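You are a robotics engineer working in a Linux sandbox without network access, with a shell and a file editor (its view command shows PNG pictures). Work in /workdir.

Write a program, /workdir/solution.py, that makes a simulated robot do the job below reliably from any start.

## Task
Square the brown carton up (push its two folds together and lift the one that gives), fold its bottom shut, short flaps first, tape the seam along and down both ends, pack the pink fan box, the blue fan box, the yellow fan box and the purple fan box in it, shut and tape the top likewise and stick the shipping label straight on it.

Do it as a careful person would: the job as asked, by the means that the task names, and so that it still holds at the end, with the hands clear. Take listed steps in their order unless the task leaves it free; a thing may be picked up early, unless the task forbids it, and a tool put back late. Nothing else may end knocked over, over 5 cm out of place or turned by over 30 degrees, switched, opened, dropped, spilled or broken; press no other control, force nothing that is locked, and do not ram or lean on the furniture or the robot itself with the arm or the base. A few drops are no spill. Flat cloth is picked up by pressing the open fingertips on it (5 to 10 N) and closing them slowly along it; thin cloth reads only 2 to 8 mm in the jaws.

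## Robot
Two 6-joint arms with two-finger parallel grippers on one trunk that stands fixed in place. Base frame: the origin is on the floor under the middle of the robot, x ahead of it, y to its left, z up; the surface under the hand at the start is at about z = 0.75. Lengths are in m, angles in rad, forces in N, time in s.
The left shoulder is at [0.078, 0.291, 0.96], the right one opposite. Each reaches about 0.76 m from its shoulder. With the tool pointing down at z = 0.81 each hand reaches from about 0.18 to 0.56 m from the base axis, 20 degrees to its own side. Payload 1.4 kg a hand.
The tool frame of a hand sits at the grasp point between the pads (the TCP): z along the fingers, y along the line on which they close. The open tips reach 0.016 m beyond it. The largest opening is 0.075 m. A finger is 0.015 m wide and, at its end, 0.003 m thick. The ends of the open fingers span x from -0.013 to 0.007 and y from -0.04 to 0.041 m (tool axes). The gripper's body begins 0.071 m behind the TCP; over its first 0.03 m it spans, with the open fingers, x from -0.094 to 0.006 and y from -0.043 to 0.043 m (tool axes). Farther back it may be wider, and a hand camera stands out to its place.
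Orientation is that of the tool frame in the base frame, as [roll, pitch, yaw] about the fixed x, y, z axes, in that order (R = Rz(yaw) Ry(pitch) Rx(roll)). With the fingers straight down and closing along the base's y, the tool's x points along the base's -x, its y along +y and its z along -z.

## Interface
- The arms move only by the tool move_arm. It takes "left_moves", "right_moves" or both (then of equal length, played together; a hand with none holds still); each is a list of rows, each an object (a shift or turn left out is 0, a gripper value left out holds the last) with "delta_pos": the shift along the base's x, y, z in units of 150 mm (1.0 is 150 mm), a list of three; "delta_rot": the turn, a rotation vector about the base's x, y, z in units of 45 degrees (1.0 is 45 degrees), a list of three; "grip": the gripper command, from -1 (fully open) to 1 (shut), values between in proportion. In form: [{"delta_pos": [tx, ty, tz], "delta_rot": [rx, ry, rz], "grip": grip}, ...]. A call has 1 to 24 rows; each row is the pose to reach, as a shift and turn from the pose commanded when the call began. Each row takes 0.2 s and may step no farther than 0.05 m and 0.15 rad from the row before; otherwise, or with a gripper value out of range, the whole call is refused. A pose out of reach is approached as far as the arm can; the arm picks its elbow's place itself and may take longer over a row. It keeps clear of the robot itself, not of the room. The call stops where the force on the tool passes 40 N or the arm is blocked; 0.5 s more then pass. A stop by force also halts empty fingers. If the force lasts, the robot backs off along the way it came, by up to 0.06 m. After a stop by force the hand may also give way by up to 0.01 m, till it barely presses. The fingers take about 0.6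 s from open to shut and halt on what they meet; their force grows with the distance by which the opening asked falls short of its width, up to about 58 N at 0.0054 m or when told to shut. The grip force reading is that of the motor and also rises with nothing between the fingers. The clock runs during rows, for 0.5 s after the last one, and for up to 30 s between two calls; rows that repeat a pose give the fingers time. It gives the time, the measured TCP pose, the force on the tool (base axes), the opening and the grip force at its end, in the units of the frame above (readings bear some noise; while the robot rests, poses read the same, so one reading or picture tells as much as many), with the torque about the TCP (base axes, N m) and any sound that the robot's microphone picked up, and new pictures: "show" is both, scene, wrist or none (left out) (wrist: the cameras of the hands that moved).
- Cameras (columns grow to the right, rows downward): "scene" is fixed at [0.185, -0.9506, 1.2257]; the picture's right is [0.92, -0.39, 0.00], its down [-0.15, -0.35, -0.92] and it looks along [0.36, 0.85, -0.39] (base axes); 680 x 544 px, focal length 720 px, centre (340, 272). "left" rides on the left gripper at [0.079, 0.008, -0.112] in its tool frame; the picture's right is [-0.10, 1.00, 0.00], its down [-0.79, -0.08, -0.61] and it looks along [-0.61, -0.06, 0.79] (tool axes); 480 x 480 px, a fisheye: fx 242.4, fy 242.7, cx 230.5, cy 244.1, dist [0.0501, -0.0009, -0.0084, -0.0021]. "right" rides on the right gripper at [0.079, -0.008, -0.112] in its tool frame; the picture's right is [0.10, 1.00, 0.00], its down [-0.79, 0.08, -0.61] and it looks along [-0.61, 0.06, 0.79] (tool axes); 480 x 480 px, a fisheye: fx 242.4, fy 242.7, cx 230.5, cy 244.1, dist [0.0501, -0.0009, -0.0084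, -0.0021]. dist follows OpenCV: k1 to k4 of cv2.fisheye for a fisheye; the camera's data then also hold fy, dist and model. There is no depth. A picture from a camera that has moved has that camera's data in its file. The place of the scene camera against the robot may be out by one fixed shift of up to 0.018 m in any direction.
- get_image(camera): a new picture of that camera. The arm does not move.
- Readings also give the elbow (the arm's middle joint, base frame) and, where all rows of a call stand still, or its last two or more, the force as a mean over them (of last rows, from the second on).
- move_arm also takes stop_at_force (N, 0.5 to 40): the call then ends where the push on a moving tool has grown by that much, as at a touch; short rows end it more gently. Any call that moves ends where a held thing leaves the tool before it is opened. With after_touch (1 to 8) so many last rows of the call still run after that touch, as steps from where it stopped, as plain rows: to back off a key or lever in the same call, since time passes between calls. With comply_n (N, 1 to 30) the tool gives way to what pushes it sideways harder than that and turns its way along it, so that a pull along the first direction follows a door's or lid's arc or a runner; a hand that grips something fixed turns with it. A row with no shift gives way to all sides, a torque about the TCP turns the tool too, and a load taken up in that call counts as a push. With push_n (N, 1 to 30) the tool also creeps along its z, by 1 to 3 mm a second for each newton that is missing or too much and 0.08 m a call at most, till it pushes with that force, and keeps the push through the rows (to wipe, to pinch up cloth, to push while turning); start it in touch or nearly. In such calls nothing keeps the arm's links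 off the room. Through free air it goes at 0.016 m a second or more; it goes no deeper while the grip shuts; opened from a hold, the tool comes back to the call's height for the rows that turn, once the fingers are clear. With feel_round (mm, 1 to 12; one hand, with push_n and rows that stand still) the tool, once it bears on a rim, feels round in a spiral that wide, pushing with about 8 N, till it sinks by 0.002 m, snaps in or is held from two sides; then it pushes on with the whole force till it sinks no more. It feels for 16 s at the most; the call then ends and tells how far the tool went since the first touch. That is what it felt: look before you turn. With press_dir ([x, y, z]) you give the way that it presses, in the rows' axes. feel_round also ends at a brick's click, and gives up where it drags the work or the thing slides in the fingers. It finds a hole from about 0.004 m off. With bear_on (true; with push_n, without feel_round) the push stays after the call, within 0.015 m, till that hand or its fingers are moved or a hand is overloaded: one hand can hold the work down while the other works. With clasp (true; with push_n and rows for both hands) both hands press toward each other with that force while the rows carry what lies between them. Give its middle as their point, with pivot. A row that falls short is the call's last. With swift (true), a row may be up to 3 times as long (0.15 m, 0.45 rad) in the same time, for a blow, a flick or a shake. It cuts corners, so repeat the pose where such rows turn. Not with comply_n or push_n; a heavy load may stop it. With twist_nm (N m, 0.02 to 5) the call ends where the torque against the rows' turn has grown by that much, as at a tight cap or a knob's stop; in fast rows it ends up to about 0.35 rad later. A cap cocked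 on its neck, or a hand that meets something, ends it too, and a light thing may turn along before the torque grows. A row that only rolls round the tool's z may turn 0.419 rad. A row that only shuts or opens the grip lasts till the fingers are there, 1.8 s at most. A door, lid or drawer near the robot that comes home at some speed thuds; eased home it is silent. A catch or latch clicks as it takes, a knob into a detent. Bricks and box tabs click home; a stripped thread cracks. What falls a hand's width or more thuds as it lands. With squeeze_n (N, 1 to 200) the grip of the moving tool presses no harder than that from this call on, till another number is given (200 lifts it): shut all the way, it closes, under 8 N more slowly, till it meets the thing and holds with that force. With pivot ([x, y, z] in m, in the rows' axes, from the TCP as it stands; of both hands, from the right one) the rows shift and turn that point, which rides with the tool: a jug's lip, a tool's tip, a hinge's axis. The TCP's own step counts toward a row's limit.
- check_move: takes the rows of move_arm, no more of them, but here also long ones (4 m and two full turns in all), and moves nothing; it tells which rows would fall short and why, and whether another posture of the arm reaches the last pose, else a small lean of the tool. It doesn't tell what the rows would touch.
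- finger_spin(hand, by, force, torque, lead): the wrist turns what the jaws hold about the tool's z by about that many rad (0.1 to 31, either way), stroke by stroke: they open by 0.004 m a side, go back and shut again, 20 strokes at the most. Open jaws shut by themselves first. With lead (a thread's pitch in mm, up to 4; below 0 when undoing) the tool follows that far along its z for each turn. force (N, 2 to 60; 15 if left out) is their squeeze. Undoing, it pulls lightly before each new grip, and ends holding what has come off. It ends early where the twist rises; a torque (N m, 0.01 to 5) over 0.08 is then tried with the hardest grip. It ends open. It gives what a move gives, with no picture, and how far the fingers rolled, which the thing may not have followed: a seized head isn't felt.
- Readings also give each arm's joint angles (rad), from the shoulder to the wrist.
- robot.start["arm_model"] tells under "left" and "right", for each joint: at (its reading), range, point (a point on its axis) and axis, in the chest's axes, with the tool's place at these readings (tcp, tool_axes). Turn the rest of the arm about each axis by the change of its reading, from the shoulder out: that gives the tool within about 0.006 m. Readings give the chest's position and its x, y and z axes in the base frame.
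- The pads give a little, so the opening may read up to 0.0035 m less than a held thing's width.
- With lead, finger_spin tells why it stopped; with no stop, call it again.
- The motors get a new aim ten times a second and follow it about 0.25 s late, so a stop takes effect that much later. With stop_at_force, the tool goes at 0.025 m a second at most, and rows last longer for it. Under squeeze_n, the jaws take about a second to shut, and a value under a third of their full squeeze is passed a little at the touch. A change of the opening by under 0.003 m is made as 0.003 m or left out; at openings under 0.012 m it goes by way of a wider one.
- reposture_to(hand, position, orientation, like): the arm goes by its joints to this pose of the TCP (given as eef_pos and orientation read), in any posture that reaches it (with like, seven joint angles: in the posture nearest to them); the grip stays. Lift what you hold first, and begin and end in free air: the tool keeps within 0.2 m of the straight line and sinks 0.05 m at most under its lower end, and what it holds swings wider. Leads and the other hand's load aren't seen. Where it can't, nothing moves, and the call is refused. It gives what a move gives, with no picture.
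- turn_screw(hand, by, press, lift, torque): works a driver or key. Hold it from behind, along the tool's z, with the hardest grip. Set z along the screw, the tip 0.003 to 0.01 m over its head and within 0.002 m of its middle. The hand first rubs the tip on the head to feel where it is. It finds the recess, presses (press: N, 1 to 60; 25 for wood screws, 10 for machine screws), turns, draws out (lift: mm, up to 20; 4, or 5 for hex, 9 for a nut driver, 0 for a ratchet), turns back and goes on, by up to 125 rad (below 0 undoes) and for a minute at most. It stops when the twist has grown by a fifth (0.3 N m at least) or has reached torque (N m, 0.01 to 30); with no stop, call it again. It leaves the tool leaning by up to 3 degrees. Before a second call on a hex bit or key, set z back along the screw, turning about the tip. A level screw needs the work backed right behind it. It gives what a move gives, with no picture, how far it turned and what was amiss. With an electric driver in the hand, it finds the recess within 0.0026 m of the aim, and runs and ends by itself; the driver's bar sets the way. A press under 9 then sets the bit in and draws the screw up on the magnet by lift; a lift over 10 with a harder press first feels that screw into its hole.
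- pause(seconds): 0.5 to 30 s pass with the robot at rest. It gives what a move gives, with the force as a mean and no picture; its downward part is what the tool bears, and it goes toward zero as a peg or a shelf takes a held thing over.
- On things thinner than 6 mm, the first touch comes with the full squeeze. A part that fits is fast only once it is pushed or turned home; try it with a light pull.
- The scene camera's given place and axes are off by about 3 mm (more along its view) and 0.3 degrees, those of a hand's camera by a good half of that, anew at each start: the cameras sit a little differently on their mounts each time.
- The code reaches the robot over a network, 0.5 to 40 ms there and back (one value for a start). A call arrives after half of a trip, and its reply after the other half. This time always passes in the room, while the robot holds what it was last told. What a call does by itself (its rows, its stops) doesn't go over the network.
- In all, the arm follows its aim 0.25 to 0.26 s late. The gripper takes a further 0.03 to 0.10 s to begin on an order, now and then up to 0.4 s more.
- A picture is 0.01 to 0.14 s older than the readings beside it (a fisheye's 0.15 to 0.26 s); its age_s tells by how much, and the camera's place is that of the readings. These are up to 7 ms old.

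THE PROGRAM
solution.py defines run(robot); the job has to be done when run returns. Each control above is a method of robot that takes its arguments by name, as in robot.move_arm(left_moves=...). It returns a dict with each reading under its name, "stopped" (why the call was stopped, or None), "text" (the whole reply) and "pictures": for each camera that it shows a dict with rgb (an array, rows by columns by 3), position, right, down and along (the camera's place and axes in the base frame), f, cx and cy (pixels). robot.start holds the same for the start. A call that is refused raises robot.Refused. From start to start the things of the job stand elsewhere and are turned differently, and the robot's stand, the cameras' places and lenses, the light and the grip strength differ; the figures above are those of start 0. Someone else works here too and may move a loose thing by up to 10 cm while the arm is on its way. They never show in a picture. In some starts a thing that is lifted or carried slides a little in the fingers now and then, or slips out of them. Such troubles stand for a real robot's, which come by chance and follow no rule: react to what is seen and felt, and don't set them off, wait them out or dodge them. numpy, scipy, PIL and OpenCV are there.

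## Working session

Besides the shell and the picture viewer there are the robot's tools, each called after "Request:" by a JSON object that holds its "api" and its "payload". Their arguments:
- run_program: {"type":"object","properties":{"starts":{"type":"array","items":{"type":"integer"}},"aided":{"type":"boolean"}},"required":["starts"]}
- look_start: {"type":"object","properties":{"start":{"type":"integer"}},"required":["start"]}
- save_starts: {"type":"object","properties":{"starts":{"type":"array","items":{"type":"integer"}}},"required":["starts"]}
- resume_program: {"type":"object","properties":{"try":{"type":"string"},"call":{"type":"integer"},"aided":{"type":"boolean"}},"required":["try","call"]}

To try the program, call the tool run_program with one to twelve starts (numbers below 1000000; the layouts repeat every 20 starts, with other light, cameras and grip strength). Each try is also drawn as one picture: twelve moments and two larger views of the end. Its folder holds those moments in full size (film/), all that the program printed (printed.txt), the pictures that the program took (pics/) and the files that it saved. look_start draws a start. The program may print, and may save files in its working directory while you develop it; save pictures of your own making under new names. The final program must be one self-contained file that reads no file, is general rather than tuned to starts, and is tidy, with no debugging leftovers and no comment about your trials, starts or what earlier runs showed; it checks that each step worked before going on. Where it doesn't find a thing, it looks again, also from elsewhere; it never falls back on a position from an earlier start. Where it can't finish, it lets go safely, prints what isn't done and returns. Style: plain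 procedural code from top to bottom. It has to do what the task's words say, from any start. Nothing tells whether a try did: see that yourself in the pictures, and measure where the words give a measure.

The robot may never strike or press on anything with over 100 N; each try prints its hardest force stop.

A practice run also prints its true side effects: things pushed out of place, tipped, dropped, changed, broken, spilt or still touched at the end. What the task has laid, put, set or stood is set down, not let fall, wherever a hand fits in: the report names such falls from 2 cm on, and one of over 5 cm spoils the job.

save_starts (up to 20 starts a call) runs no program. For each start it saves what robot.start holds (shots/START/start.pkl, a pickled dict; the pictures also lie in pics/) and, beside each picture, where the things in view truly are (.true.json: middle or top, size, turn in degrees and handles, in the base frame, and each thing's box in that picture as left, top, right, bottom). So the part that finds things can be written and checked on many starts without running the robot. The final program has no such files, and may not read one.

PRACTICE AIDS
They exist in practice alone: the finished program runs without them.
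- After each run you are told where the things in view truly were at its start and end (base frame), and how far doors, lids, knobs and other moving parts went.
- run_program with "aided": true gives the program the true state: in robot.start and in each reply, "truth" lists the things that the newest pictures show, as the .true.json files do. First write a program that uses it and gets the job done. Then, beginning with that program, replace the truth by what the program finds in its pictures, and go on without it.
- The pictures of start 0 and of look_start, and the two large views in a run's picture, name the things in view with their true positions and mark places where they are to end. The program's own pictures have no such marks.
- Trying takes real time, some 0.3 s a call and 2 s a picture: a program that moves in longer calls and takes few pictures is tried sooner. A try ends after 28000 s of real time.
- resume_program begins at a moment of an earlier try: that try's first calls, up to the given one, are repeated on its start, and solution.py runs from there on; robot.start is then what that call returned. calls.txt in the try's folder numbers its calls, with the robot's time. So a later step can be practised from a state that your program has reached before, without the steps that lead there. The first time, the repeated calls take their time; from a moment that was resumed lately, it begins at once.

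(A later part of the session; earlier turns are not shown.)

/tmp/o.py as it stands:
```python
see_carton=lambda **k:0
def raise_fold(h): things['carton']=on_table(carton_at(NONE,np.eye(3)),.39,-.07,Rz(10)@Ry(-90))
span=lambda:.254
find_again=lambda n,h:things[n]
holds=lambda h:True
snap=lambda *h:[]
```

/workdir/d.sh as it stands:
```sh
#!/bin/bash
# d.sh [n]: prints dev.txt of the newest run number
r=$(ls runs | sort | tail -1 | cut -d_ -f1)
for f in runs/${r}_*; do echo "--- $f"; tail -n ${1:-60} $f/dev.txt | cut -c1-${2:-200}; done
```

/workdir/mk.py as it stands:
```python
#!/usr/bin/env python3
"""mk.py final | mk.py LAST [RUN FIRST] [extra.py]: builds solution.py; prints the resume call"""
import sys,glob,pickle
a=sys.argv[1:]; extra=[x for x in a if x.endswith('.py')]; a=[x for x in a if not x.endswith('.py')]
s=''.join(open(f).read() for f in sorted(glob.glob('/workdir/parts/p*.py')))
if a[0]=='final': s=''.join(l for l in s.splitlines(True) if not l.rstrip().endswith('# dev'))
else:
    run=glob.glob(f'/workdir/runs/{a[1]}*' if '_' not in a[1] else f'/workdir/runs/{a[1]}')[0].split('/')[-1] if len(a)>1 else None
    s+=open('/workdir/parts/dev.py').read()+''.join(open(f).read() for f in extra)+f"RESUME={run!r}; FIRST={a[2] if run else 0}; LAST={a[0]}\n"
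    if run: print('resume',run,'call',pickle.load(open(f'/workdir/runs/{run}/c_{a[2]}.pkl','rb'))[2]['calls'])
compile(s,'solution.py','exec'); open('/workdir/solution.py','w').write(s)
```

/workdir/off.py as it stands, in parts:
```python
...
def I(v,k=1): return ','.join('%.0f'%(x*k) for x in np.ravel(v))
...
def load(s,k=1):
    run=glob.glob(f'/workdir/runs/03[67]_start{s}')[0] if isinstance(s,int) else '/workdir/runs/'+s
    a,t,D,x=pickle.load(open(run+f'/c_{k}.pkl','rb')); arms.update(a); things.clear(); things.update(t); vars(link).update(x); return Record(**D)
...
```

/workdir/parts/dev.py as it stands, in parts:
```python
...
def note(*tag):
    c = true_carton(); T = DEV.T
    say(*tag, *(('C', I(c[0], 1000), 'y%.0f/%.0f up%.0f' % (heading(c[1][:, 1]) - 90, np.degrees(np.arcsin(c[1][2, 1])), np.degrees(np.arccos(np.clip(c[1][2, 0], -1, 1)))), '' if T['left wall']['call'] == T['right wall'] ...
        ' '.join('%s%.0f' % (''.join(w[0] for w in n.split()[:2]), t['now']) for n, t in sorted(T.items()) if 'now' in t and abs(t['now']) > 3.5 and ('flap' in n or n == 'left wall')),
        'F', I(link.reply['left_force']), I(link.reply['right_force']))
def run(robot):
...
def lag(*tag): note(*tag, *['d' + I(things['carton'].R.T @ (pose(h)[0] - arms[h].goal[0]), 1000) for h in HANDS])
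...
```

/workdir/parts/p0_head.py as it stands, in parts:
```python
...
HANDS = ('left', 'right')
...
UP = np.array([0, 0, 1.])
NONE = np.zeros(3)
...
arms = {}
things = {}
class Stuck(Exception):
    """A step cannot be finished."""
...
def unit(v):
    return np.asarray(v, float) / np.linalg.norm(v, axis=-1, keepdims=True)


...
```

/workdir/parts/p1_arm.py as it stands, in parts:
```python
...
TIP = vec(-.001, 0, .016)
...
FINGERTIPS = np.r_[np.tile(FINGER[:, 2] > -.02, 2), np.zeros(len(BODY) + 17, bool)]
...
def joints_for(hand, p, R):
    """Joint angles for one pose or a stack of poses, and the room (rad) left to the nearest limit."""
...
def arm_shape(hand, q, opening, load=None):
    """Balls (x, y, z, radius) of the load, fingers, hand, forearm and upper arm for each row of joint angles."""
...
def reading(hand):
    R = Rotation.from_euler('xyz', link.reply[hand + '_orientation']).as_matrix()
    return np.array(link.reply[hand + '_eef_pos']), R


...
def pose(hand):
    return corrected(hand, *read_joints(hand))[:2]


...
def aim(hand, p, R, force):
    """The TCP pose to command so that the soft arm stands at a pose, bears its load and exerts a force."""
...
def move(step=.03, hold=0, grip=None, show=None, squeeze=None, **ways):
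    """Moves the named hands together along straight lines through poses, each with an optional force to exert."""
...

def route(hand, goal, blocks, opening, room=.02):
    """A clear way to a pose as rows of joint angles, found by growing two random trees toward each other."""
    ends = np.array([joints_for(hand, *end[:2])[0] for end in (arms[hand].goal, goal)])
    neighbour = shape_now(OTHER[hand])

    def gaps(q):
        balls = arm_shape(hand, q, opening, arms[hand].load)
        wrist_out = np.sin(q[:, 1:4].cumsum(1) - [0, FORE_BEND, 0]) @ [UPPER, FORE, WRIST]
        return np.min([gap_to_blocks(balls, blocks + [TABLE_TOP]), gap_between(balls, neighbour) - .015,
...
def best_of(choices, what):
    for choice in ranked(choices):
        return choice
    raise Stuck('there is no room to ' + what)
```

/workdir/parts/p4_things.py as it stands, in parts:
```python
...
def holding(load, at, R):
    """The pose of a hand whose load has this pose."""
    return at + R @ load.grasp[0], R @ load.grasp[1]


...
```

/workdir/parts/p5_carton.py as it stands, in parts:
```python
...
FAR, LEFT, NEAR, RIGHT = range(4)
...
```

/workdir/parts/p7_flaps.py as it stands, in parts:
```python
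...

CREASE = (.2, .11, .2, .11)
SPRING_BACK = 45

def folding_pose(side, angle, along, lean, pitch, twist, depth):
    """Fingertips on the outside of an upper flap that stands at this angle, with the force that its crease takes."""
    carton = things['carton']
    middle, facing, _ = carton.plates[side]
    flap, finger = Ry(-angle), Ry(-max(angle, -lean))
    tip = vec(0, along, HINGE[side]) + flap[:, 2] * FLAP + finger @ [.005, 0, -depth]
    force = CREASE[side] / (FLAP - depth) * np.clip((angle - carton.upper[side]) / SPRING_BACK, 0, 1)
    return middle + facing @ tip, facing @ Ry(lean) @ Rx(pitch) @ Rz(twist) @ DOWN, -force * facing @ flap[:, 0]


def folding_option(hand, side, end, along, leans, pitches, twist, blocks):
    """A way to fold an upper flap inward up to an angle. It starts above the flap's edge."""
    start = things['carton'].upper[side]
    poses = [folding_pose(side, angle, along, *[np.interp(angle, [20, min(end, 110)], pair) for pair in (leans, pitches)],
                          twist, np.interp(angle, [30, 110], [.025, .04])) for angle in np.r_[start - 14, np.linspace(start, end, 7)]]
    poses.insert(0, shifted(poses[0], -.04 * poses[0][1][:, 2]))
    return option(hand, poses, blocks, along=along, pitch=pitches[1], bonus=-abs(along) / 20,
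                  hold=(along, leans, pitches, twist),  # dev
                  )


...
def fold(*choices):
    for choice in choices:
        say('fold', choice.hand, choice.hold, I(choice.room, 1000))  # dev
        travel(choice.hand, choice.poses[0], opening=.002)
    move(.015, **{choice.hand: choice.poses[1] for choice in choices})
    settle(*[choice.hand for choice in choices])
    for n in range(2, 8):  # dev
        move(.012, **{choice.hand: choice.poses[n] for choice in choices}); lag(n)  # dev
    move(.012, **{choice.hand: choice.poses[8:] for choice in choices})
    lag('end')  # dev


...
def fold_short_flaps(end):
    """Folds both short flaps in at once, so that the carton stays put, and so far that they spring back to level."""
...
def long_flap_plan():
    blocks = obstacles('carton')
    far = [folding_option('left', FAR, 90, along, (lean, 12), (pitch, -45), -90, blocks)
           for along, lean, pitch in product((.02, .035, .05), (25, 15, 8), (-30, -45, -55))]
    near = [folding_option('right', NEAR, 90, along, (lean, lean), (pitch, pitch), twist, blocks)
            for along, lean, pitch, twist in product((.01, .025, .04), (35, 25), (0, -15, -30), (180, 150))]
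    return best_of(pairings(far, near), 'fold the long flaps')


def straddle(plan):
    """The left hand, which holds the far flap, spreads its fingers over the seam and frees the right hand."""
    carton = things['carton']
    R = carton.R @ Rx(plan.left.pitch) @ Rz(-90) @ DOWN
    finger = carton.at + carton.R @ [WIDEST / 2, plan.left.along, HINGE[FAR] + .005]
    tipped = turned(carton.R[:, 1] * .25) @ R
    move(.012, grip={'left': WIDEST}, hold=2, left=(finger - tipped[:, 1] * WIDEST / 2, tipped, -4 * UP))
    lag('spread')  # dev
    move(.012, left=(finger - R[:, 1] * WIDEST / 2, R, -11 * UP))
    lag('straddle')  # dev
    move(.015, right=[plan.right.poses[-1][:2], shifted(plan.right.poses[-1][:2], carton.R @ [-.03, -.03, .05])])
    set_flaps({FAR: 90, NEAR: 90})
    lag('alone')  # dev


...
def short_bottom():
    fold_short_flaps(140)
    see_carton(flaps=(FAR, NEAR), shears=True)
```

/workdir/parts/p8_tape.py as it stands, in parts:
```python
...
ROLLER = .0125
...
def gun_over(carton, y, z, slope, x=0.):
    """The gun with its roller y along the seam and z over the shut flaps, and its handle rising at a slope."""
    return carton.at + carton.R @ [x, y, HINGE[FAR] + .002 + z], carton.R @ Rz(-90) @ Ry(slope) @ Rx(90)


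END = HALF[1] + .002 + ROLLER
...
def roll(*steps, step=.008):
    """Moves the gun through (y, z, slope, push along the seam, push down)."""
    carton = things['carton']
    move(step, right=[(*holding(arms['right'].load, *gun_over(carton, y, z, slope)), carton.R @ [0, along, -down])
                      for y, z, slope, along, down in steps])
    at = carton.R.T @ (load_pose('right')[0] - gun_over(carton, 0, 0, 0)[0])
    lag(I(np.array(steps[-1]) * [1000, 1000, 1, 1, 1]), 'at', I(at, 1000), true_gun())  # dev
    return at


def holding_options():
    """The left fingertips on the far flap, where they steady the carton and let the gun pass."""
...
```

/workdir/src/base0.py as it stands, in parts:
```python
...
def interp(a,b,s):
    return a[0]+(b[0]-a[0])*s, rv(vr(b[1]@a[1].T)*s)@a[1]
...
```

Request:
{"api": "resume_program", "payload": {"try": "042_start7", "call": 89, "aided": true}}

```text
start 7: the program ran to its end; ended at 341 s after 90 calls; force stops 0; side effects: ec carton is still touched; ec carton left is still touched; ec carton back top is still touched; ec gun is still touched; picture: runs/043_start7/film.png
truly, at the start (base frame, m): brown carton middle [0.376, -0.057, 0.752], turned -81.0 degrees; pink fan box middle [0.393, 0.149, 0.77], turned 171.0 degrees; brown carton inside top [0.332, -0.064, 0.838], turned -81.0 degrees; blue fan box middle [0.352, 0.269, 0.77], turned 172.0 degrees; yellow fan box middle [0.578, 0.168, 0.77], turned -1.0 degrees; purple fan box middle [0.614, -0.007, 0.77], turned -91.0 degrees; shipping label middle [0.702, -0.299, 0.825], turned -86.0 degrees; brown carton front bottom flap middle [0.283, -0.071, 0.752], turned to 0.0 degrees (shut 90.0, open 0.0); brown carton left bottom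 flap middle [0.281, -0.036, 0.759], turned to 0.0 degrees (shut 90.0, open 0.0); brown carton left wall middle [0.37, -0.022, 0.759], turned to 2.0 degrees (shut 90.0, open 0.0); brown carton back bottom flap middle [0.309, -0.239, 0.762], turned to 0.0 degrees (shut 90.0, open 0.0); brown carton back wall middle [0.402, -0.225, 0.762], turned to 178.0 degrees (shut 90.0, open 0.0); brown carton left top flap middle [0.459, -0.009, 0.759], turned to 0.0 degrees (shut 90.0, open 0.0); brown carton front top flap middle [0.468, -0.043, 0.752], turned to 0.0 degrees (shut 90.0, open 0.0); brown carton right bottom flap middle [0.318, -0.273, 0.755], turned to -0.0 degrees (shut 90.0, open 0.0); brown carton right wall middle [0.407, -0.26, 0.755], turned to 2.0 degrees (shut 90.0, open 0.0)
truly, at the end (base frame, m): brown carton middle [0.189, 0.038, 0.916], turned -73.0 degrees; pink fan box middle [0.396, 0.171, 0.77], turned 156.0 degrees; yellow fan box middle [0.578, 0.168, 0.77], turned -1.0 degrees; purple fan box middle [0.614, -0.007, 0.77], turned -91.0 degrees; shipping label middle [0.702, -0.299, 0.825], turned -86.0 degrees; red tape gun middle [0.342, 0.006, 1.097], turned -64.0 degrees; brown carton back top flap middle [0.368, 0.067, 0.839], turned to 1.4 degrees (shut 90.0, open 0.0); brown carton back wall middle [0.351, 0.099, 0.925], turned to 88.1 degrees (shut 90.0, open 0.0); brown carton right top flap middle [0.32, -0.07, 0.885], turned to -0.0 degrees (shut 90.0, open 0.0); brown carton right bottom flap middle [0.28, 0.018, 1.006], turned to 73.1 degrees (shut 90.0, open 0.0); brown carton back bottom flap middle [0.332, 0.131, 1.012], turned to 3.1 degrees (shut 90.0, open 0.0); brown carton right wall middle [0.304, -0.039, 0.968], turned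 to 91.9 degrees (shut 90.0, open 0.0); brown carton front bottom flap middle [0.172, 0.07, 1.002], turned to 0.7 degrees (shut 90.0, open 0.0); brown carton front top flap middle [0.207, 0.006, 0.829], turned to 0.8 degrees (shut 90.0, open 0.0); brown carton left top flap middle [0.254, 0.144, 0.791], turned to 1.0 degrees (shut 90.0, open 0.0); brown carton left bottom flap middle [0.24, 0.157, 0.94], turned to 80.6 degrees (shut 90.0, open 0.0)
truly, parts that move: brown carton front bottom flap turns from 90 (shut) to 0 (open) degrees: 0 at the start, 0 to 11.7 on the way, 0.7 at the end; brown carton left bottom flap turns from 90 (shut) to 0 (open) degrees: 0 at the start, 0 to 134.4 on the way, 80.6 at the end; brown carton left wall turns from 90 (shut) to 0 (open) degrees: 2 at the start, 2 to 92 on the way, 92 at the end; brown carton back bottom flap turns from 90 (shut) to 0 (open) degrees: 0 at the start, 0 to 10.7 on the way, 3.1 at the end; brown carton back wall turns from 90 (shut) to 0 (open) degrees: 178 at the start, 88 to 178 on the way, 88.1 at the end; brown carton left top flap turns from 90 (shut) to 0 (open) degrees: 0 at the start, 0 to 1.2 on the way, 1 at the end; brown carton front top flap turns from 90 (shut) to 0 (open) degrees: 0 at the start, -12.7 to 1.4 on the way, 0.8 at the end; brown carton right bottom flap turns from 90 (shut) to 0 (open) degrees: -0 at the start, -0 to 122.2 on the way, 73.1 at the end
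```

```bash
cd /workdir && ./d.sh 80
```

```text
--- runs/043_start7
#89 == 3 ready_gun t=196
#89 spot 421,-553,40 31
#94 again gun 1 0.88 -4,-1,1
#99 pick gun -1,0,1 -1,0,3 46
#100 jaws 22 -0,0,-1
#105 down gun 3,-3,9 -2,1,-3
#108 == 4 short_bottom t=221
#108 fold left (0.04, (20, 5), (-8, 8), -90) 17
#109 fold right (-0.04, (20, 5), (25, 0), 90) 13
#115 2 d0,2,-1 d1,-2,0 C 402,-118,886 y28/0 up180  lw88 F -0,0,0 2,-1,0
#116 3 d-0,15,-1 d2,-14,2 C 403,-119,886 y28/0 up180  lb13 lw88 rb12 F -4,5,-0 2,-4,1
#117 4 d-1,8,4 d1,-11,7 C 403,-119,886 y28/0 up180  lb38 lw88 rb33 F -2,2,4 1,-3,1
#118 5 d0,4,4 d3,-4,8 C 403,-118,886 y28/0 up180  lb63 lw88 rb59 F -3,4,1 1,-1,4
#119 6 d-0,-5,8 d1,5,7 C 403,-119,886 y28/0 up180  lb83 lw88 rb81 F 0,-2,5 -2,1,3
#120 7 d2,-10,9 d1,10,6 C 403,-119,886 y28/0 up180  lb103 lw88 rb102 F 3,-4,4 -3,2,2
#121 end d3,-7,0 d1,13,7 C 403,-119,886 y28/0 up180  lb134 lw88 rb121 F 3,-2,3 -2,4,3
#122 dwelt d1,-7,-0 d1,12,7 C 403,-119,886 y28/0 up180  lb134 lw88 rb122 F 2,-3,2 -2,3,2
#123 out d2,-4,-1 d0,1,1 C 403,-119,886 y28/0 up180  lb81 lw88 rb73 F 3,-1,2 -1,1,-1
#127 seen 403,-119,887 y28 s88 3,90,-0,90 0.98 C 403,-119,886 y28/0 up180  lb81 lw88 rb73 F 2,0,-1 0,-0,1
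#127 == 5 fold_long_flaps t=256
#127 fold left (0.02, (25, 12), (-55, -45), -90) 72
#128 fold right (0.01, (35, 35), (0, 0), 150) 64
#132 2 d6,-2,-4 d-2,0,-3 C 402,-119,887 y29/0 up180  lb81 lw88 rb73 F 3,-0,1 -1,-0,-0
#133 3 d18,-1,-4 d-10,2,-8 C 405,-121,886 y30/0 up180  bb4 fb8 lb81 lw89 rb73 F 4,2,-0 -4,-1,-1
#134 4 d32,-0,3 d-20,-1,-11 C 409,-120,886 y31/0 up180  bb7 fb9 lb81 lw90 rb74 F 4,4,3 -3,-4,3
#135 5 d45,-0,12 d-31,1,-5 C 411,-119,886 y31/0 up180  bb8 fb9 lb81 lw90 rb74 F 5,7,3 -10,-5,8
#136 6 d65,-1,28 d-33,0,3 C 417,-116,886 y31/0 up180  bb8 bt8 fb10 ft-6 lb81 lw90 rb74 F 11,8,9 -11,-6,12
#137 7 d76,1,39 d-34,-0,3 C 421,-114,885 y31/0 up180  bb8 bt11 fb10 ft-9 lb81 lw90 rb74 F 5,13,10 -13,-8,13
#138 end d87,0,54 d-29,-0,6 C 426,-111,884 y31/0 up180  bb8 bt14 fb10 ft-13 lb81 lw90 rb74 F 7,12,14 -11,-7,14
#139 spread d150,8,54 d-38,-2,7 C 419,-116,886 y31/0 up180  bb7 bt14 fb12 ft-7 lb81 lw89 rb74 F 11,18,13 -16,-11,17
#140 STOP stopped in row 6 (left hand): the arm was blocked (hand on something outside); the commanded pose is now the measured one
#140 straddle d0,0,0 d0,0,0 C 424,-113,886 y32/0 up180  bt14 fb4 lb81 lw88 rb74 F 0,2,1 -2,-3,1
#141 alone d5,3,0 d8,0,-8 C 440,-109,886 y38/0 up180  bb6 lb81 lw90 rb73 F 1,2,2 0,0,-2
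#141 == 6 take_gun t=277
#146 again gun 1 0.80 3,-3,0
#151 pick gun -0,-0,-0 -1,1,0 31
#152 jaws 22 1,-1,-0
#160 == 7 tape_seam t=306
#161 -136,-45,87,0,0 at 8,-181,-46 h-1,-1,2 d1,1,1 d2,-23,1 C 452,-122,886 y50/0 up180  lb81 lw88 rb73 F 0,2,3 2,-5,-2
#162 -136,-45,87,5,0 at -0,-150,-57 h-3,-1,1 d14,10,2 d-0,-5,-11 C 450,-99,886 y42/0 up180  bb6 lb81 lw89 rb73 F 0,4,3 1,-7,-5
#163 -136,-10,87,4,0 at -4,-102,-27 h-2,-2,2 d4,4,1 d2,24,-20 C 407,-80,886 y20/0 up180  lb81 lw88 rb73 F 0,2,1 -0,-3,-5
#164 -112,25,70,0,0 at 9,-95,19 h-1,-0,2 d4,3,1 d6,14,-5 C 407,-80,886 y21/0 up180  lb81 lw88 rb73 F 1,2,1 1,0,-3
#165 -112,12,70,0,7 at -40,-102,-40 h-2,-1,2 d1,2,-0 d-10,6,-57 C 406,-80,886 y20/0 up180  lb81 lw88 rb73 F 0,1,1 1,-1,-3
#166 -50,12,70,1,7 at -52,-34,-51 h-1,-1,2 d1,3,-1 d-15,14,-71 C 389,-13,886 y-1/0 up180  lb81 lw88 rb73 F 0,1,2 1,-1,-4
#166 hold (0.085, -115, 52, 30) 15
#167 off d-8,6,-18 d-15,16,-71 C 388,-12,886 y-1/0 up180  lb81 lw88 rb73 F -1,2,0 -0,-0,-4
#170 0,12,55,1,7 at -16,15,-29 h-2,-1,2 d-14,31,-66 d-1,11,-42 C 282,28,898 y18/-7 up171  lb80 lw92 rb73 F -1,1,0 2,-2,-4
#171 !! right hand o e arm can: row 18 (row 18: the arm would meet the other arm; short by 0.004 m and 0.0 rad)
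#171 112,12,38,1,7 at 5,66,24 h1,-2,2 d-11,30,-66 d0,0,0 C 276,52,924 y20/-23 up156 old lb80 lw92 rb73 F -0,1,1 10,-7,5
#172 !! right hand o e arm can: row 1 (row 1: the arm would meet the other arm; short by 0.018 m and 0.035 rad)
#172 140,-12,36,0,0 at 5,67,24 h1,-1,2 d-11,30,-66 d0,0,0 C 276,52,924 y20/-23 up156 old lb80 lw92 rb73 F 1,0,1 10,-6,5
#173 !! right hand o e arm can: row 1 (row 1: the arm would meet the other arm; short by 0.017 m and 0.052 rad)
#173 136,-12,36,-5,0 at 4,67,24 h1,-1,2 d-11,30,-66 d0,0,0 C 276,52,924 y20/-23 up156 old lb80 lw92 rb73 F 0,0,1 9,-7,4
#174 !! right hand o e arm can: row 1 (row 1: the arm would meet the other arm; short by 0.015 m and 0.035 rad)
#174 136,-45,36,-5,1 at 5,67,24 h1,-1,2 d-11,30,-66 d0,0,0 C 276,52,925 y20/-23 up156 old lb80 lw92 rb73 F -0,0,0 10,-6,4
#175 !! right hand o e arm can: row 1 (row 1: the arm would meet the other arm; short by 0.015 m and 0.035 rad)
#175 136,-45,45,-5,0 at 5,67,24 h1,-2,3 d-11,30,-66 d0,0,0 C 276,52,925 y20/-23 up156 old lb80 lw92 rb73 F 0,1,0 10,-7,5
#176 !! right hand o e arm can: row 1 (row 1: the arm would meet the other arm; short by 0.018 m and 0.035 rad)
#176 137,-45,55,-5,0 at 5,67,24 h0,-2,2 d-11,30,-66 d0,0,0 C 276,52,925 y20/-23 up156 old lb80 lw92 rb73 F 0,1,0 9,-6,5
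#177 !! right hand o e arm can: row 1 (row 1: the arm would meet the other arm; short by 0.018 m and 0.035 rad)
#177 140,-45,62,-5,0 at 5,68,24 h1,-2,2 d-11,30,-66 d0,0,0 C 276,52,925 y20/-23 up156 old lb80 lw92 rb73 F 0,1,1 9,-7,5
#178 !! right hand o e arm can: row 1 (row 1: the arm would meet the other arm; short by 0.015 m and 0.035 rad)
#178 166,-45,36,0,0 at 5,68,24 h1,-2,2 d-11,30,-66 d0,0,0 C 276,52,926 y20/-24 up156 old lb80 lw92 rb73 F 0,0,1 10,-6,5
#179 !! right hand o e arm can: row 1 (row 1: the arm would meet the other arm; short by 0.023 m and 0.052 rad)
#179 END t=341
```

```bash
cd /workdir && python3 - <<'E'
p='parts/p1_arm.py'; s=open(p).read()
s=s.replace("def route(",'''def behind(hand):
    return np.linalg.norm(arms[hand].goal[0] - pose(hand)[0])


def insist(hands, most):
    """Pushes harder, up to a force, with hands that are held back from their goals. Tells whether they got there."""
    for _ in range(4):
        goals = {}
        for hand in hands:
            p, R, force = arms[hand].goal
            force = force + (p - pose(hand)[0]) * 200
            if behind(hand) > .003:
                goals[hand] = p, R, force * min(1, most / np.linalg.norm(force))
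        if goals:
            move(.008, **goals)
    return all(behind(hand) < .012 for hand in hands)


def route(''')
open(p,'w').write(s)
p='parts/p7_flaps.py'; s=open(p).read()
s=s.replace("CREASE = (.2, .11, .2, .11)","CREASE = (.24, .17, .24, .17)").replace("SPRING_BACK = 45","SPRING_BACK = 50")
s=s.replace("""    for n in range(2, 8):  # dev
        move(.012, **{choice.hand: choice.poses[n] for choice in choices}); lag(n)  # dev
    move(.012, **{choice.hand: choice.poses[8:] for choice in choices})
    lag('end')  # dev
""","""    for n in range(2, 9):
        move(.012, **{choice.hand: choice.poses[n] for choice in choices})
        lag(n)  # dev
        if max(behind(choice.hand) for choice in choices) > .03:
            raise Stuck('a flap does not give')
    insist([choice.hand for choice in choices], 9)
    lag('end')  # dev
""")
s=s.replace("fold_short_flaps(140)","fold_short_flaps(148)")
open(p,'w').write(s)
p='parts/p8_tape.py'; s=open(p).read()
s=s.replace("    return at\n","    if behind('right') > .035:\n        raise Stuck('the gun is off its way')\n    return at\n")
open(p,'w').write(s)
E
./mk.py 7 043_start7 4; python3 dry.py "$(cat /tmp/o.py)" | grep  "FAIL\|END\|hold"
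```

```text
resume 043_start7 call 108
#132 FAIL Stuck a flap does not give fold_long_flaps:1408 fold:1362
```

Request:
{"api": "resume_program", "payload": {"try": "043_start7", "call": 108, "aided": true}}

```text
start 7: the program ran to its end; ended at 271 s after 32 calls; force stops 0; side effects: ec carton back bottom is still touched; ec carton front bottom is still touched; picture: runs/044_start7/film.png
truly, at the start (base frame, m): brown carton middle [0.376, -0.057, 0.752], turned -81.0 degrees; pink fan box middle [0.393, 0.149, 0.77], turned 171.0 degrees; brown carton inside top [0.332, -0.064, 0.838], turned -81.0 degrees; blue fan box middle [0.352, 0.269, 0.77], turned 172.0 degrees; yellow fan box middle [0.578, 0.168, 0.77], turned -1.0 degrees; purple fan box middle [0.614, -0.007, 0.77], turned -91.0 degrees; shipping label middle [0.702, -0.299, 0.825], turned -86.0 degrees; brown carton front bottom flap middle [0.283, -0.071, 0.752], turned to 0.0 degrees (shut 90.0, open 0.0); brown carton left bottom flap middle [0.281, -0.036, 0.759], turned to 0.0 degrees (shut 90.0, open 0.0); brown carton left wall middle [0.37, -0.022, 0.759], turned to 2.0 degrees (shut 90.0, open 0.0); brown carton back bottom flap middle [0.309, -0.239, 0.762], turned to 0.0 degrees (shut 90.0, open 0.0); brown carton back wall middle [0.402, -0.225, 0.762], turned to 178.0 degrees (shut 90.0, open 0.0); brown carton left top flap middle [0.459, -0.009, 0.759], turned to 0.0 degrees (shut 90.0, open 0.0); brown carton front top flap middle [0.468, -0.043, 0.752], turned to 0.0 degrees (shut 90.0, open 0.0); brown carton right bottom flap middle [0.318, -0.273, 0.755], turned to -0.0 degrees (shut 90.0, open 0.0); brown carton right wall middle [0.407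, -0.26, 0.755], turned to 2.0 degrees (shut 90.0, open 0.0)
truly, at the end (base frame, m): brown carton middle [0.327, -0.164, 0.886], turned -60.0 degrees; pink fan box middle [0.393, 0.151, 0.77], turned 173.0 degrees; brown carton inside top [0.402, -0.121, 0.931], turned -60.0 degrees; blue fan box middle [0.352, 0.269, 0.77], turned 172.0 degrees; yellow fan box middle [0.578, 0.168, 0.77], turned -1.0 degrees; purple fan box middle [0.614, -0.007, 0.77], turned -91.0 degrees; shipping label middle [0.702, -0.299, 0.825], turned -86.0 degrees; brown carton front bottom flap middle [0.335, -0.16, 0.979], turned to 11.3 degrees (shut 90.0, open 0.0); brown carton back bottom flap middle [0.474, -0.087, 0.98], turned to 10.6 degrees (shut 90.0, open 0.0); brown carton back wall middle [0.481, -0.083, 0.886], turned to 92.3 degrees (shut 90.0, open 0.0); brown carton left bottom flap middle [0.363, -0.056, 0.927], turned to 98.0 degrees (shut 90.0, open 0.0); brown carton right bottom flap middle [0.445, -0.191, 0.928], turned to 97.3 degrees (shut 90.0, open 0.0); brown carton left wall middle [0.343, -0.018, 0.886], turned to 87.7 degrees (shut 90.0, open 0.0); brown carton right wall middle [0.465, -0.229, 0.886], turned to 87.7 degrees (shut 90.0, open 0.0); brown carton front top flap middle [0.328, -0.164, 0.793], turned to 0.1 degrees (shut 90.0, open 0.0); brown carton back top flap middle [0.48, -0.083, 0.793], turned to 1.4 degrees (shut 90.0, open 0.0)
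truly, parts that move: brown carton front bottom flap turns from 90 (shut) to 0 (open) degrees: 0 at the start, 0 to 11.3 on the way, 11.3 at the end; brown carton left bottom flap turns from 90 (shut) to 0 (open) degrees: 0 at the start, 0 to 153.1 on the way, 98 at the end; brown carton left wall turns from 90 (shut) to 0 (open) degrees: 2 at the start, 2 to 89 on the way, 87.7 at the end; brown carton back bottom flap turns from 90 (shut) to 0 (open) degrees: 0 at the start, 0 to 10.6 on the way, 10.6 at the end; brown carton back wall turns from 90 (shut) to 0 (open) degrees: 178 at the start, 91 to 178 on the way, 92.3 at the end; brown carton left top flap turns from 90 (shut) to 0 (open) degrees: 0 at the start, 0 to 1.2 on the way, 1.2 at the end; brown carton front top flap turns from 90 (shut) to 0 (open) degrees: 0 at the start, 0 to 0.6 on the way, 0.1 at the end; brown carton right bottom flap turns from 90 (shut) to 0 (open) degrees: -0 at the start, -0 to 149 on the way, 97.3 at the end
```

```bash
cd /workdir && ./d.sh 80
```

```text
--- runs/044_start7
#108 == 4 short_bottom t=221
#108 fold left (0.04, (20, 5), (-25, 8), -90) 18
#109 fold right (-0.02, (20, 5), (25, 0), 115) 10
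#115 2 d-0,4,-4 d0,0,0 C 403,-118,886 y28/0 up180  lw88 F -1,1,-2 1,0,2
#116 3 d1,14,-0 d1,-13,2 C 403,-120,886 y28/0 up180  lb13 lw89 rb14 F -1,2,3 2,-4,1
#117 4 d1,9,1 d0,-7,5 C 403,-120,886 y28/0 up180  lb42 lw89 rb40 F -3,5,2 0,-3,3
#118 5 d1,2,2 d-1,1,5 C 403,-120,886 y28/0 up180  lb68 lw89 rb65 F -2,3,3 -3,-2,4
#119 6 d2,-6,4 d-1,7,3 C 403,-120,886 y28/0 up180  lb93 lw89 rb90 F 2,-3,4 -3,0,3
#120 7 d2,-6,3 d-1,9,2 C 403,-120,886 y28/0 up180  lb117 lw89 rb114 F 3,-3,4 -4,2,1
#121 8 d3,0,-3 d1,7,4 C 403,-120,886 y28/0 up180  lb153 lw89 rb138 F 4,-4,2 -1,4,2
#125 end d-0,-0,-3 d-1,-1,-1 C 403,-122,886 y28/0 up180  lb153 lw88 rb148 F 2,-3,-1 -2,2,2
#126 dwelt d-1,0,-3 d0,-1,-2 C 404,-122,886 y28/0 up180  lb153 lw87 rb149 F 1,-3,-1 -1,4,1
#127 out d-2,-3,-3 d0,-0,-0 C 404,-123,886 y27/0 up180  lb99 lw88 rb100 F 1,-2,2 1,-0,0
#131 seen 405,-123,887 y28 s88 4,90,1,90 0.98 C 404,-123,886 y27/0 up180  lb99 lw88 rb100 F -0,-0,0 1,-0,1
#131 == 5 fold_long_flaps t=260
#131 fold left (0.02, (25, 12), (-55, -45), -90) 68
#132 fold right (0.01, (35, 35), (0, 0), 150) 64
#138 2 d5,1,-7 d-4,-0,-5 C 403,-123,886 y28/0 up180  lb98 lw88 rb98 F 3,-1,0 -2,-1,-2
#139 3 d17,3,-6 d-11,-0,-9 C 407,-123,886 y30/0 up180  bb6 fb8 lb98 lw88 rb97 F 1,4,-1 -4,-2,1
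#140 4 d30,-0,3 d-23,1,-16 C 409,-123,886 y30/0 up180  bb11 fb11 lb98 lw88 rb97 F 9,1,3 -6,-3,0
#140 FAIL Stuck a flap does not give fold_long_flaps:1408 fold:1362
```

```bash
cd /workdir && rm -f pics/a.png; ls runs/044_start7/film | tail -1; python3 -c "
import cv2
im=cv2.imread('runs/044_start7/film.png'); print(im.shape); h=im.shape[0]
cv2.imwrite('pics/a.png',im[int(h*.55):])"
```

```text
11_271s.png
(1000, 1280, 3)
```

View /workdir/pics/a.png

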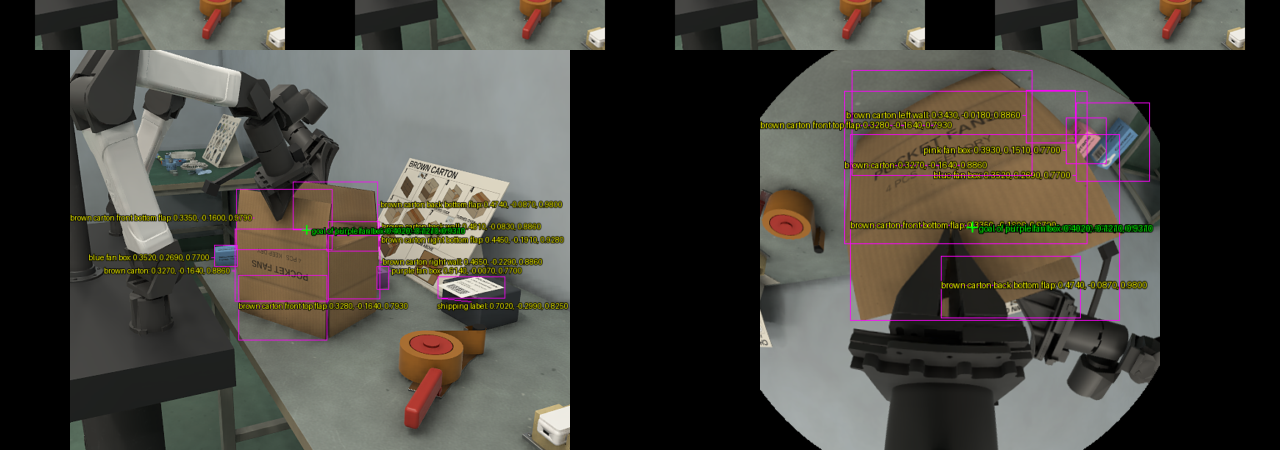

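```bash
cd /workdir && cat > t12.py <<'E'
from off import *
for run in sys.argv[1:]:
    L=pickle.load(open(glob.glob(f'runs/{run}*/log.pkl')[0],'rb')); T={}; print(run); last=None
    for r in L:
        for t in r.get('truth',[]) or []: T[t['name'].replace('brown carton ','')]=t
        if 'left_force' not in r or 'front bottom flap' not in T or 'back bottom flap' not in T: continue
        a=[T[n+' bottom flap']['now'] for n in ('front','back','left','right')]
        if max(a[:2])<3 or (last is not None and np.abs(np.subtract(a,last)).max()<.5): continue
        last=a
        l,rr=np.array(T['left wall']['centre']),np.array(T['right wall']['centre']); y=unit(l-rr); x=np.cross(y,UP); c=(l+rr)/2; out=[]
        for h in HANDS:
            p=np.array(r[h+'_eef_pos']); s=np.sign((p-c)@x); hinge=c+x*.087*s+.051*UP
            out.append('%s %+d M%.2f'%(h[0],s,s*(np.array(r[h+'_moment'])+np.cross(p-hinge,r[h+'_force']))@y))
        print(' ',I(a),*out)
E
python3 t12.py 019 022 024 044
```

```text
019
  1,4,78,78 l +1 M0.32 r -1 M-0.10
  1,4,96,117 l +1 M0.09 r -1 M0.13
  -6,39,95,116 l +1 M0.89 r -1 M-0.01
  -1,38,83,98 l +1 M0.28 r -1 M0.02
  -1,38,84,89 l +1 M0.19 r -1 M-0.19
  2,38,84,89 l +1 M0.40 r -1 M0.29
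  4,39,84,88 l +1 M0.43 r -1 M0.19
  5,40,84,88 l +1 M0.42 r -1 M0.12
  7,40,84,88 l +1 M0.39 r -1 M0.13
  8,40,84,88 l +1 M0.28 r -1 M0.23
  11,40,85,88 l +1 M0.49 r -1 M0.38
  12,40,85,88 l +1 M0.33 r -1 M0.28
022
  6,0,93,104 l -1 M0.32 r +1 M0.21
  15,0,93,104 l -1 M0.46 r +1 M0.20
  25,0,93,104 l -1 M0.50 r +1 M0.22
  36,0,93,104 l -1 M0.52 r +1 M0.22
  36,-2,88,83 l -1 M0.38 r +1 M-0.13
  51,-1,89,86 l -1 M0.51 r -1 M-0.05
  50,-1,89,85 l -1 M0.18 r -1 M-0.01
  42,-1,89,84 l -1 M-0.02 r -1 M0.21
  52,-1,89,86 l -1 M0.03 r -1 M0.28
  56,-1,89,86 l -1 M-0.37 r -1 M0.54
  57,-1,89,86 l -1 M-0.26 r -1 M0.69
  88,-1,90,90 l +1 M-0.12 r -1 M0.35
  89,-1,90,90 l +1 M0.11 r -1 M0.33
  90,5,90,90 l +1 M0.02 r -1 M0.46
  90,6,90,90 l +1 M0.28 r -1 M0.57
  90,7,90,90 l +1 M0.24 r -1 M0.57
  90,8,90,90 l +1 M0.19 r -1 M0.64
  90,9,90,90 l +1 M0.23 r -1 M0.56
  90,6,103,90 l +1 M0.26 r -1 M0.63
  53,2,125,88 l +1 M0.21 r +1 M-0.41
024
  90,1,90,90 l +1 M-0.04 r -1 M0.30
  90,2,90,90 l +1 M0.07 r -1 M0.42
  90,65,90,90 l +1 M0.34 r -1 M0.43
  90,55,90,90 l +1 M0.00 r -1 M0.41
  90,54,90,90 l +1 M0.22 r -1 M0.50
  90,52,90,90 l +1 M0.04 r -1 M0.52
  90,64,90,90 l +1 M0.13 r -1 M0.52
  90,70,90,90 l +1 M0.34 r -1 M0.55
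  90,73,90,90 l +1 M0.35 r -1 M0.53
  90,74,90,90 l +1 M0.24 r -1 M0.50
  90,74,90,90 l +1 M0.31 r -1 M0.54
  90,84,90,90 l +1 M1.00 r -1 M0.53
  90,85,90,90 l +1 M0.98 r -1 M-0.02
044Traceback (most recent call last):
  File "/workdir/t12.py", line 7, in <module>
    a=[T[n+' bottom flap']['now'] for n in ('front','back','left','right')]
       ~^^^^^^^^^^^^^^^^^^
KeyError: 'right bottom flap'
```

```bash
cd /workdir && python3 - <<'E'
p='parts/p7_flaps.py'; s=open(p).read()
s=s.replace("CREASE = (.24, .17, .24, .17)","CREASE = (.5, .2, .5, .2)").replace("SPRING_BACK = 50","STRADDLE = .04").replace("/ SPRING_BACK, 0, 1)","/ 15, 0, 1)")
s=s.replace("np.interp(angle, [30, 110], [.025, .04])","np.interp(angle, [30, 110], [.022, .04 if side in (LEFT, RIGHT) else .022])")
s=s.replace("insist([choice.hand for choice in choices], 9)","insist([choice.hand for choice in choices], 11)")
i=s.index("def straddle"); s=s[:i]+s[i:].replace("WIDEST","STRADDLE").replace("-4 * UP","-7 * UP").replace("-11 * UP","-15 * UP")
s=s.replace("(pitch, -45), -90","(pitch, -40), -90")
open(p,'w').write(s)
E
echo "behind=lambda h:0" >> /tmp/o.py; cp /tmp/o.py mock.py
./mk.py 7 044_start7 5; python3 dry.py "$(cat mock.py)" | grep  "FAIL\|END\|hold"
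```

```text
resume 044_start7 call 131
#158 hold (0.085, -115, 52, 30) 15
#170 END t=345
```

Request:
{"api": "resume_program", "payload": {"try": "044_start7", "call": 131, "aided": true}}

```text
start 7: the program ran to its end; ended at 346 s after 52 calls; force stops 0; side effects: ec carton back bottom is still touched; ec gun is still touched; picture: runs/045_start7/film.png
truly, at the start (base frame, m): brown carton middle [0.376, -0.057, 0.752], turned -81.0 degrees; pink fan box middle [0.393, 0.149, 0.77], turned 171.0 degrees; brown carton inside top [0.332, -0.064, 0.838], turned -81.0 degrees; blue fan box middle [0.352, 0.269, 0.77], turned 172.0 degrees; yellow fan box middle [0.578, 0.168, 0.77], turned -1.0 degrees; purple fan box middle [0.614, -0.007, 0.77], turned -91.0 degrees; shipping label middle [0.702, -0.299, 0.825], turned -86.0 degrees; brown carton front bottom flap middle [0.283, -0.071, 0.752], turned to 0.0 degrees (shut 90.0, open 0.0); brown carton left bottom flap middle [0.281, -0.036, 0.759], turned to 0.0 degrees (shut 90.0, open 0.0); brown carton left wall middle [0.37, -0.022, 0.759], turned to 2.0 degrees (shut 90.0, open 0.0); brown carton back bottom flap middle [0.309, -0.239, 0.762], turned to 0.0 degrees (shut 90.0, open 0.0); brown carton back wall middle [0.402, -0.225, 0.762], turned to 178.0 degrees (shut 90.0, open 0.0); brown carton left top flap middle [0.459, -0.009, 0.759], turned to 0.0 degrees (shut 90.0, open 0.0); brown carton front top flap middle [0.468, -0.043, 0.752], turned to 0.0 degrees (shut 90.0, open 0.0); brown carton right bottom flap middle [0.318, -0.273, 0.755], turned to -0.0 degrees (shut 90.0, open 0.0); brown carton right wall middle [0.407, -0.26, 0.755], turned to 2.0 degrees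 (shut 90.0, open 0.0)
truly, at the end (base frame, m): brown carton middle [0.32, -0.171, 0.886], turned -58.0 degrees; pink fan box middle [0.393, 0.151, 0.77], turned 173.0 degrees; brown carton inside top [0.394, -0.125, 0.931], turned -58.0 degrees; blue fan box middle [0.352, 0.269, 0.77], turned 172.0 degrees; yellow fan box middle [0.578, 0.168, 0.77], turned -1.0 degrees; purple fan box middle [0.614, -0.007, 0.77], turned -91.0 degrees; shipping label middle [0.702, -0.299, 0.825], turned -86.0 degrees; red tape gun middle [0.308, 0.05, 1.078], turned -60.0 degrees; brown carton left bottom flap middle [0.353, -0.061, 0.931], turned to 93.2 degrees (shut 90.0, open 0.0); brown carton back bottom flap middle [0.434, -0.107, 0.937], turned to 90.3 degrees (shut 90.0, open 0.0); brown carton left wall middle [0.331, -0.024, 0.886], turned to 87.8 degrees (shut 90.0, open 0.0); brown carton back wall middle [0.471, -0.084, 0.886], turned to 92.2 degrees (shut 90.0, open 0.0); brown carton front bottom flap middle [0.357, -0.148, 0.937], turned to 90.3 degrees (shut 90.0, open 0.0); brown carton left top flap middle [0.332, -0.025, 0.796], turned to 1.1 degrees (shut 90.0, open 0.0); brown carton back top flap middle [0.471, -0.084, 0.793], turned to 0.3 degrees (shut 90.0, open 0.0); brown carton right bottom flap middle [0.439, -0.193, 0.933], turned to 90.7 degrees (shut 90.0, open 0.0)
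truly, parts that move: brown carton front bottom flap turns from 90 (shut) to 0 (open) degrees: 0 at the start, 0 to 90.4 on the way, 90.3 at the end; brown carton left bottom flap turns from 90 (shut) to 0 (open) degrees: 0 at the start, 0 to 153.1 on the way, 93.2 at the end; brown carton left wall turns from 90 (shut) to 0 (open) degrees: 2 at the start, 2 to 89 on the way, 87.8 at the end; brown carton back bottom flap turns from 90 (shut) to 0 (open) degrees: 0 at the start, 0 to 90.3 on the way, 90.3 at the end; brown carton back wall turns from 90 (shut) to 0 (open) degrees: 178 at the start, 91 to 178 on the way, 92.2 at the end; brown carton left top flap turns from 90 (shut) to 0 (open) degrees: 0 at the start, 0 to 1.2 on the way, 1.1 at the end; brown carton front top flap turns from 90 (shut) to 0 (open) degrees: 0 at the start, -3.2 to 0.7 on the way, -0.1 at the end; brown carton right bottom flap turns from 90 (shut) to 0 (open) degrees: -0 at the start, -0 to 149 on the way, 90.7 at the end
```

```bash
cd /workdir && ./d.sh 80
```

```text
--- runs/045_start7
#131 == 5 fold_long_flaps t=260
#131 fold left (0.02, (25, 12), (-55, -40), -90) 66
#132 fold right (0.01, (35, 35), (-30, -30), 150) 33
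#138 2 d7,0,-6 d-5,0,-3 C 404,-122,886 y28/0 up180  lb99 lw88 rb99 F 4,-1,1 -2,-2,0
#139 3 d2,3,-5 d1,-5,-6 C 400,-127,886 y32/0 up180  bb15 fb24 lb99 lw88 rb99 F 10,4,3 -6,-3,-1
#140 4 d0,3,-7 d-2,-3,-7 C 400,-127,886 y32/0 up180  bb32 fb37 lb95 lw88 rb93 F 3,3,3 -7,-3,3
#141 5 d-0,4,-7 d-4,-4,-9 C 400,-127,886 y32/0 up180  bb48 fb51 lb94 lw88 rb91 F 1,5,4 -4,-4,4
#142 6 d-5,5,-11 d-6,-2,-9 C 400,-127,886 y32/0 up180  bb72 fb65 lb93 lw88 rb91 F 3,2,4 -3,-1,5
#143 7 d-3,4,-10 d-9,-1,-8 C 400,-127,886 y32/0 up180  bb86 fb80 lb93 lw88 rb91 F -1,2,6 -2,0,6
#144 8 d6,4,1 d-6,-3,-1 C 405,-124,886 y32/0 up180  bb90 bt4 fb90 lb93 lw88 rb91 F -1,3,9 -2,-3,10
#148 end d-1,3,3 d0,0,-1 C 400,-127,886 y32/0 up180  bb90 fb90 lb93 lw88 rb91 F 1,6,12 -2,-2,4
#149 spread d8,-2,3 d4,1,0 C 402,-126,886 y32/0 up180  bb90 fb90 lb93 lw88 rb91 F 1,0,9 -1,-1,5
#150 straddle d6,-2,5 d9,0,-0 C 402,-126,886 y32/0 up180  bb90 fb90 lb93 lw88 rb91 F 2,-1,18 -0,-0,4
#151 alone d4,-2,5 d-0,1,-4 C 401,-127,886 y32/0 up180  bb90 fb90 lb93 lw88 rb91 F -1,2,17 1,0,-0
#151 == 6 take_gun t=285
#154 again gun 1 0.81 4,-2,1
#157 pick gun 1,-1,-0 -0,0,1 31
#158 jaws 22 1,-0,-1
#164 == 7 tape_seam t=310
#165 -136,-45,87,0,0 at 1,-138,-46 h-2,-1,1 d4,-2,5 d0,-1,-1 C 401,-127,886 y32/0 up180  bb90 fb90 lb93 lw88 rb91 F -0,1,16 1,-0,-4
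#166 heard rip
#166 -136,-45,87,5,0 at 2,-137,-45 h-1,-1,1 d5,-2,6 d0,0,1 C 401,-127,886 y32/0 up180  bb90 fb90 lb93 lw88 rb91 F -0,2,18 4,-5,-3
#167 heard rip
#167 -136,-10,87,4,0 at -3,-137,-16 h-2,-1,1 d5,-2,6 d-1,-0,-6 C 401,-127,886 y32/0 up180  bb90 fb90 lb93 lw88 rb91 F 0,2,17 2,-3,-5
#168 -112,25,70,0,0 at 0,-109,24 h-2,1,2 d5,-2,6 d-0,2,-1 C 400,-127,886 y32/0 up180  bb90 fb90 lb93 lw88 rb91 F 0,1,17 -0,1,-5
#169 heard rip
#169 -112,12,70,0,7 at -4,-113,10 h-1,-4,2 d5,-2,5 d-2,-1,-3 C 400,-127,886 y32/0 up180  bb90 fb90 lb93 lw88 rb91 F 1,1,15 1,-0,4
#170 heard rip
#170 -50,12,70,1,7 at -2,-48,10 h-0,-1,2 d4,-3,5 d-2,2,-3 C 400,-127,886 y32/0 up180  bb90 fb90 lb93 lw88 rb91 F 0,0,16 1,-1,4
#170 hold (0.085, -115, 52, 30) 15
#171 off d1,0,-4 d-2,2,-2 C 400,-127,886 y32/0 up180  bb90 fb90 lb93 lw88 rb91 F 0,0,-1 0,-1,4
#174 heard rip, rip, rip
#174 0,12,55,1,7 at 0,8,10 h0,-0,1 d1,-1,1 d-2,5,-1 C 400,-127,886 y32/0 up180  bb90 fb90 lb93 lw88 rb91 F 0,-0,9 -1,0,5
#175 heard rip, rip, rip
#175 112,12,38,1,7 at -3,110,10 h-1,-1,1 d2,-1,1 d-3,-1,-3 C 400,-127,886 y32/0 up180  bb90 fb90 lb93 lw88 rb91 F 0,-0,11 -0,-4,3
#176 !! right hand o he arm can: row 4 (row 4: the arm would meet the other arm; short by 0.01 m and 0.035 rad)
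#176 140,-12,36,0,0 at -1,118,8 h-2,-1,1 d-0,-1,1 d0,0,0 C 400,-127,886 y32/0 up180  bb90 fb90 lb93 lw88 rb91 F -0,0,10 0,-1,-3
#177 !! right hand o he arm can: row 1 (row 1: the arm would meet the other arm; short by 0.016 m and 0.07 rad)
#177 136,-12,36,-5,0 at -1,117,8 h-2,-1,2 d-1,-1,1 d0,0,0 C 400,-127,886 y32/0 up180  bb90 fb90 lb93 lw88 rb91 F -0,-1,10 0,-0,-2
#178 !! right hand o e arm can: row 1 (row 1: the arm would meet the other arm; short by 0.014 m and 0.052 rad)
#178 136,-45,36,-5,1 at -1,117,8 h-3,-1,2 d2,-1,1 d0,0,0 C 400,-127,886 y32/0 up180  bb90 fb90 lb93 lw88 rb91 F 1,0,10 0,-1,-3
#179 !! right hand o e arm can: row 1 (row 1: the arm would meet the other arm; short by 0.016 m and 0.052 rad)
#179 136,-45,45,-5,0 at -1,117,9 h-2,-1,2 d-0,-2,1 d0,0,0 C 400,-127,886 y32/0 up180  bb90 fb90 lb93 lw88 rb91 F 1,-1,10 1,-1,-2
#180 !! right hand o e arm can: row 1 (row 1: the arm would meet the other arm; short by 0.022 m and 0.052 rad)
#180 137,-45,55,-5,0 at -1,117,8 h-2,-1,2 d1,-1,1 d0,0,0 C 400,-127,886 y32/0 up180  bb90 fb90 lb93 lw88 rb91 F 1,-1,11 1,-0,-2
#181 !! right hand o e arm can: row 1 (row 1: the arm would meet the other arm; short by 0.022 m and 0.052 rad)
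#181 140,-45,62,-5,0 at -1,117,8 h-2,-1,2 d2,-1,1 d0,0,0 C 400,-127,886 y32/0 up180  bb90 fb90 lb93 lw88 rb91 F 1,-1,10 1,-1,-2
#182 !! right hand o he arm can: row 1 (row 1: the arm would meet the other arm; short by 0.018 m and 0.07 rad)
#182 166,-45,36,0,0 at -1,118,8 h-2,-0,1 d1,-2,1 d0,0,0 C 400,-127,886 y32/0 up180  bb90 fb90 lb93 lw88 rb91 F 1,-1,11 -0,-1,-3
#183 !! right hand o e arm can: row 1 (row 1: the arm would meet the other arm; short by 0.021 m and 0.035 rad)
#183 END t=346
```

```bash
cd /workdir && cat > t10.py <<'E'
from off import *
load('045_start7',7); c=things['carton']; L=arms['right'].load
hold=best_of(holding_options(),'')
names=['f']*(len(FINGERTIPS)-30)+['wing']*6+['body']*3+['stick']*3+['cam']+['w0','w1','w2']+['fore%d'%i for i in range(6)]+['up%d'%i for i in range(7)]+['base']
def cmd(h,p,R,f,op):
    t,R=aim(h,p,R,f); return arm_shape(h,joints_for(h,t+R@TIP,R)[0],op)[0]
def closest(a,b):
    d=np.linalg.norm(a[:,None,:3]-b[None,:,:3],axis=2)-a[:,None,3]-b[None,:,3]; i,j=np.unravel_index(d.argmin(),d.shape); return I(d.min(),1000),names[i],names[j]
for w,f in (((END-.025,ROLLER,38),(0,1,-7)),((END-.02,ROLLER,38),(0,0,0)),((END-.013,ROLLER,38),(0,0,0)),((END,ROLLER,36),(0,0,0)),((END,-.045,36),(0,0,0)),((END,-.045,36),(0,-5,0)),((END+.03,-.045,36),(0,0,0))):
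    r=cmd('right',*holding(L,*gun_over(c,*w)),c.R@f,.022)
    print(I(np.array(w)*[1000,1000,1]),closest(cmd('left',*hold.poses[1],-9*UP,0),r),closest(cmd('left',*hold.poses[1],NONE,0),r))
E
python3 t10.py
```

```text
112,12,38 ('39', 'up0', 'f') ('45', 'fore3', 'f')
116,12,38 ('39', 'up0', 'f') ('40', 'fore3', 'f')
124,12,38 ('33', 'up0', 'f') ('38', 'fore3', 'f')
136,12,36 ('21', 'up0', 'f') ('31', 'up0', 'f')
136,-45,36 ('42', 'up2', 'f') ('50', 'up2', 'f')
136,-45,36 ('62', 'up1', 'w0') ('64', 'up1', 'w0')
166,-45,36 ('13', 'up2', 'f') ('22', 'up2', 'f')
```

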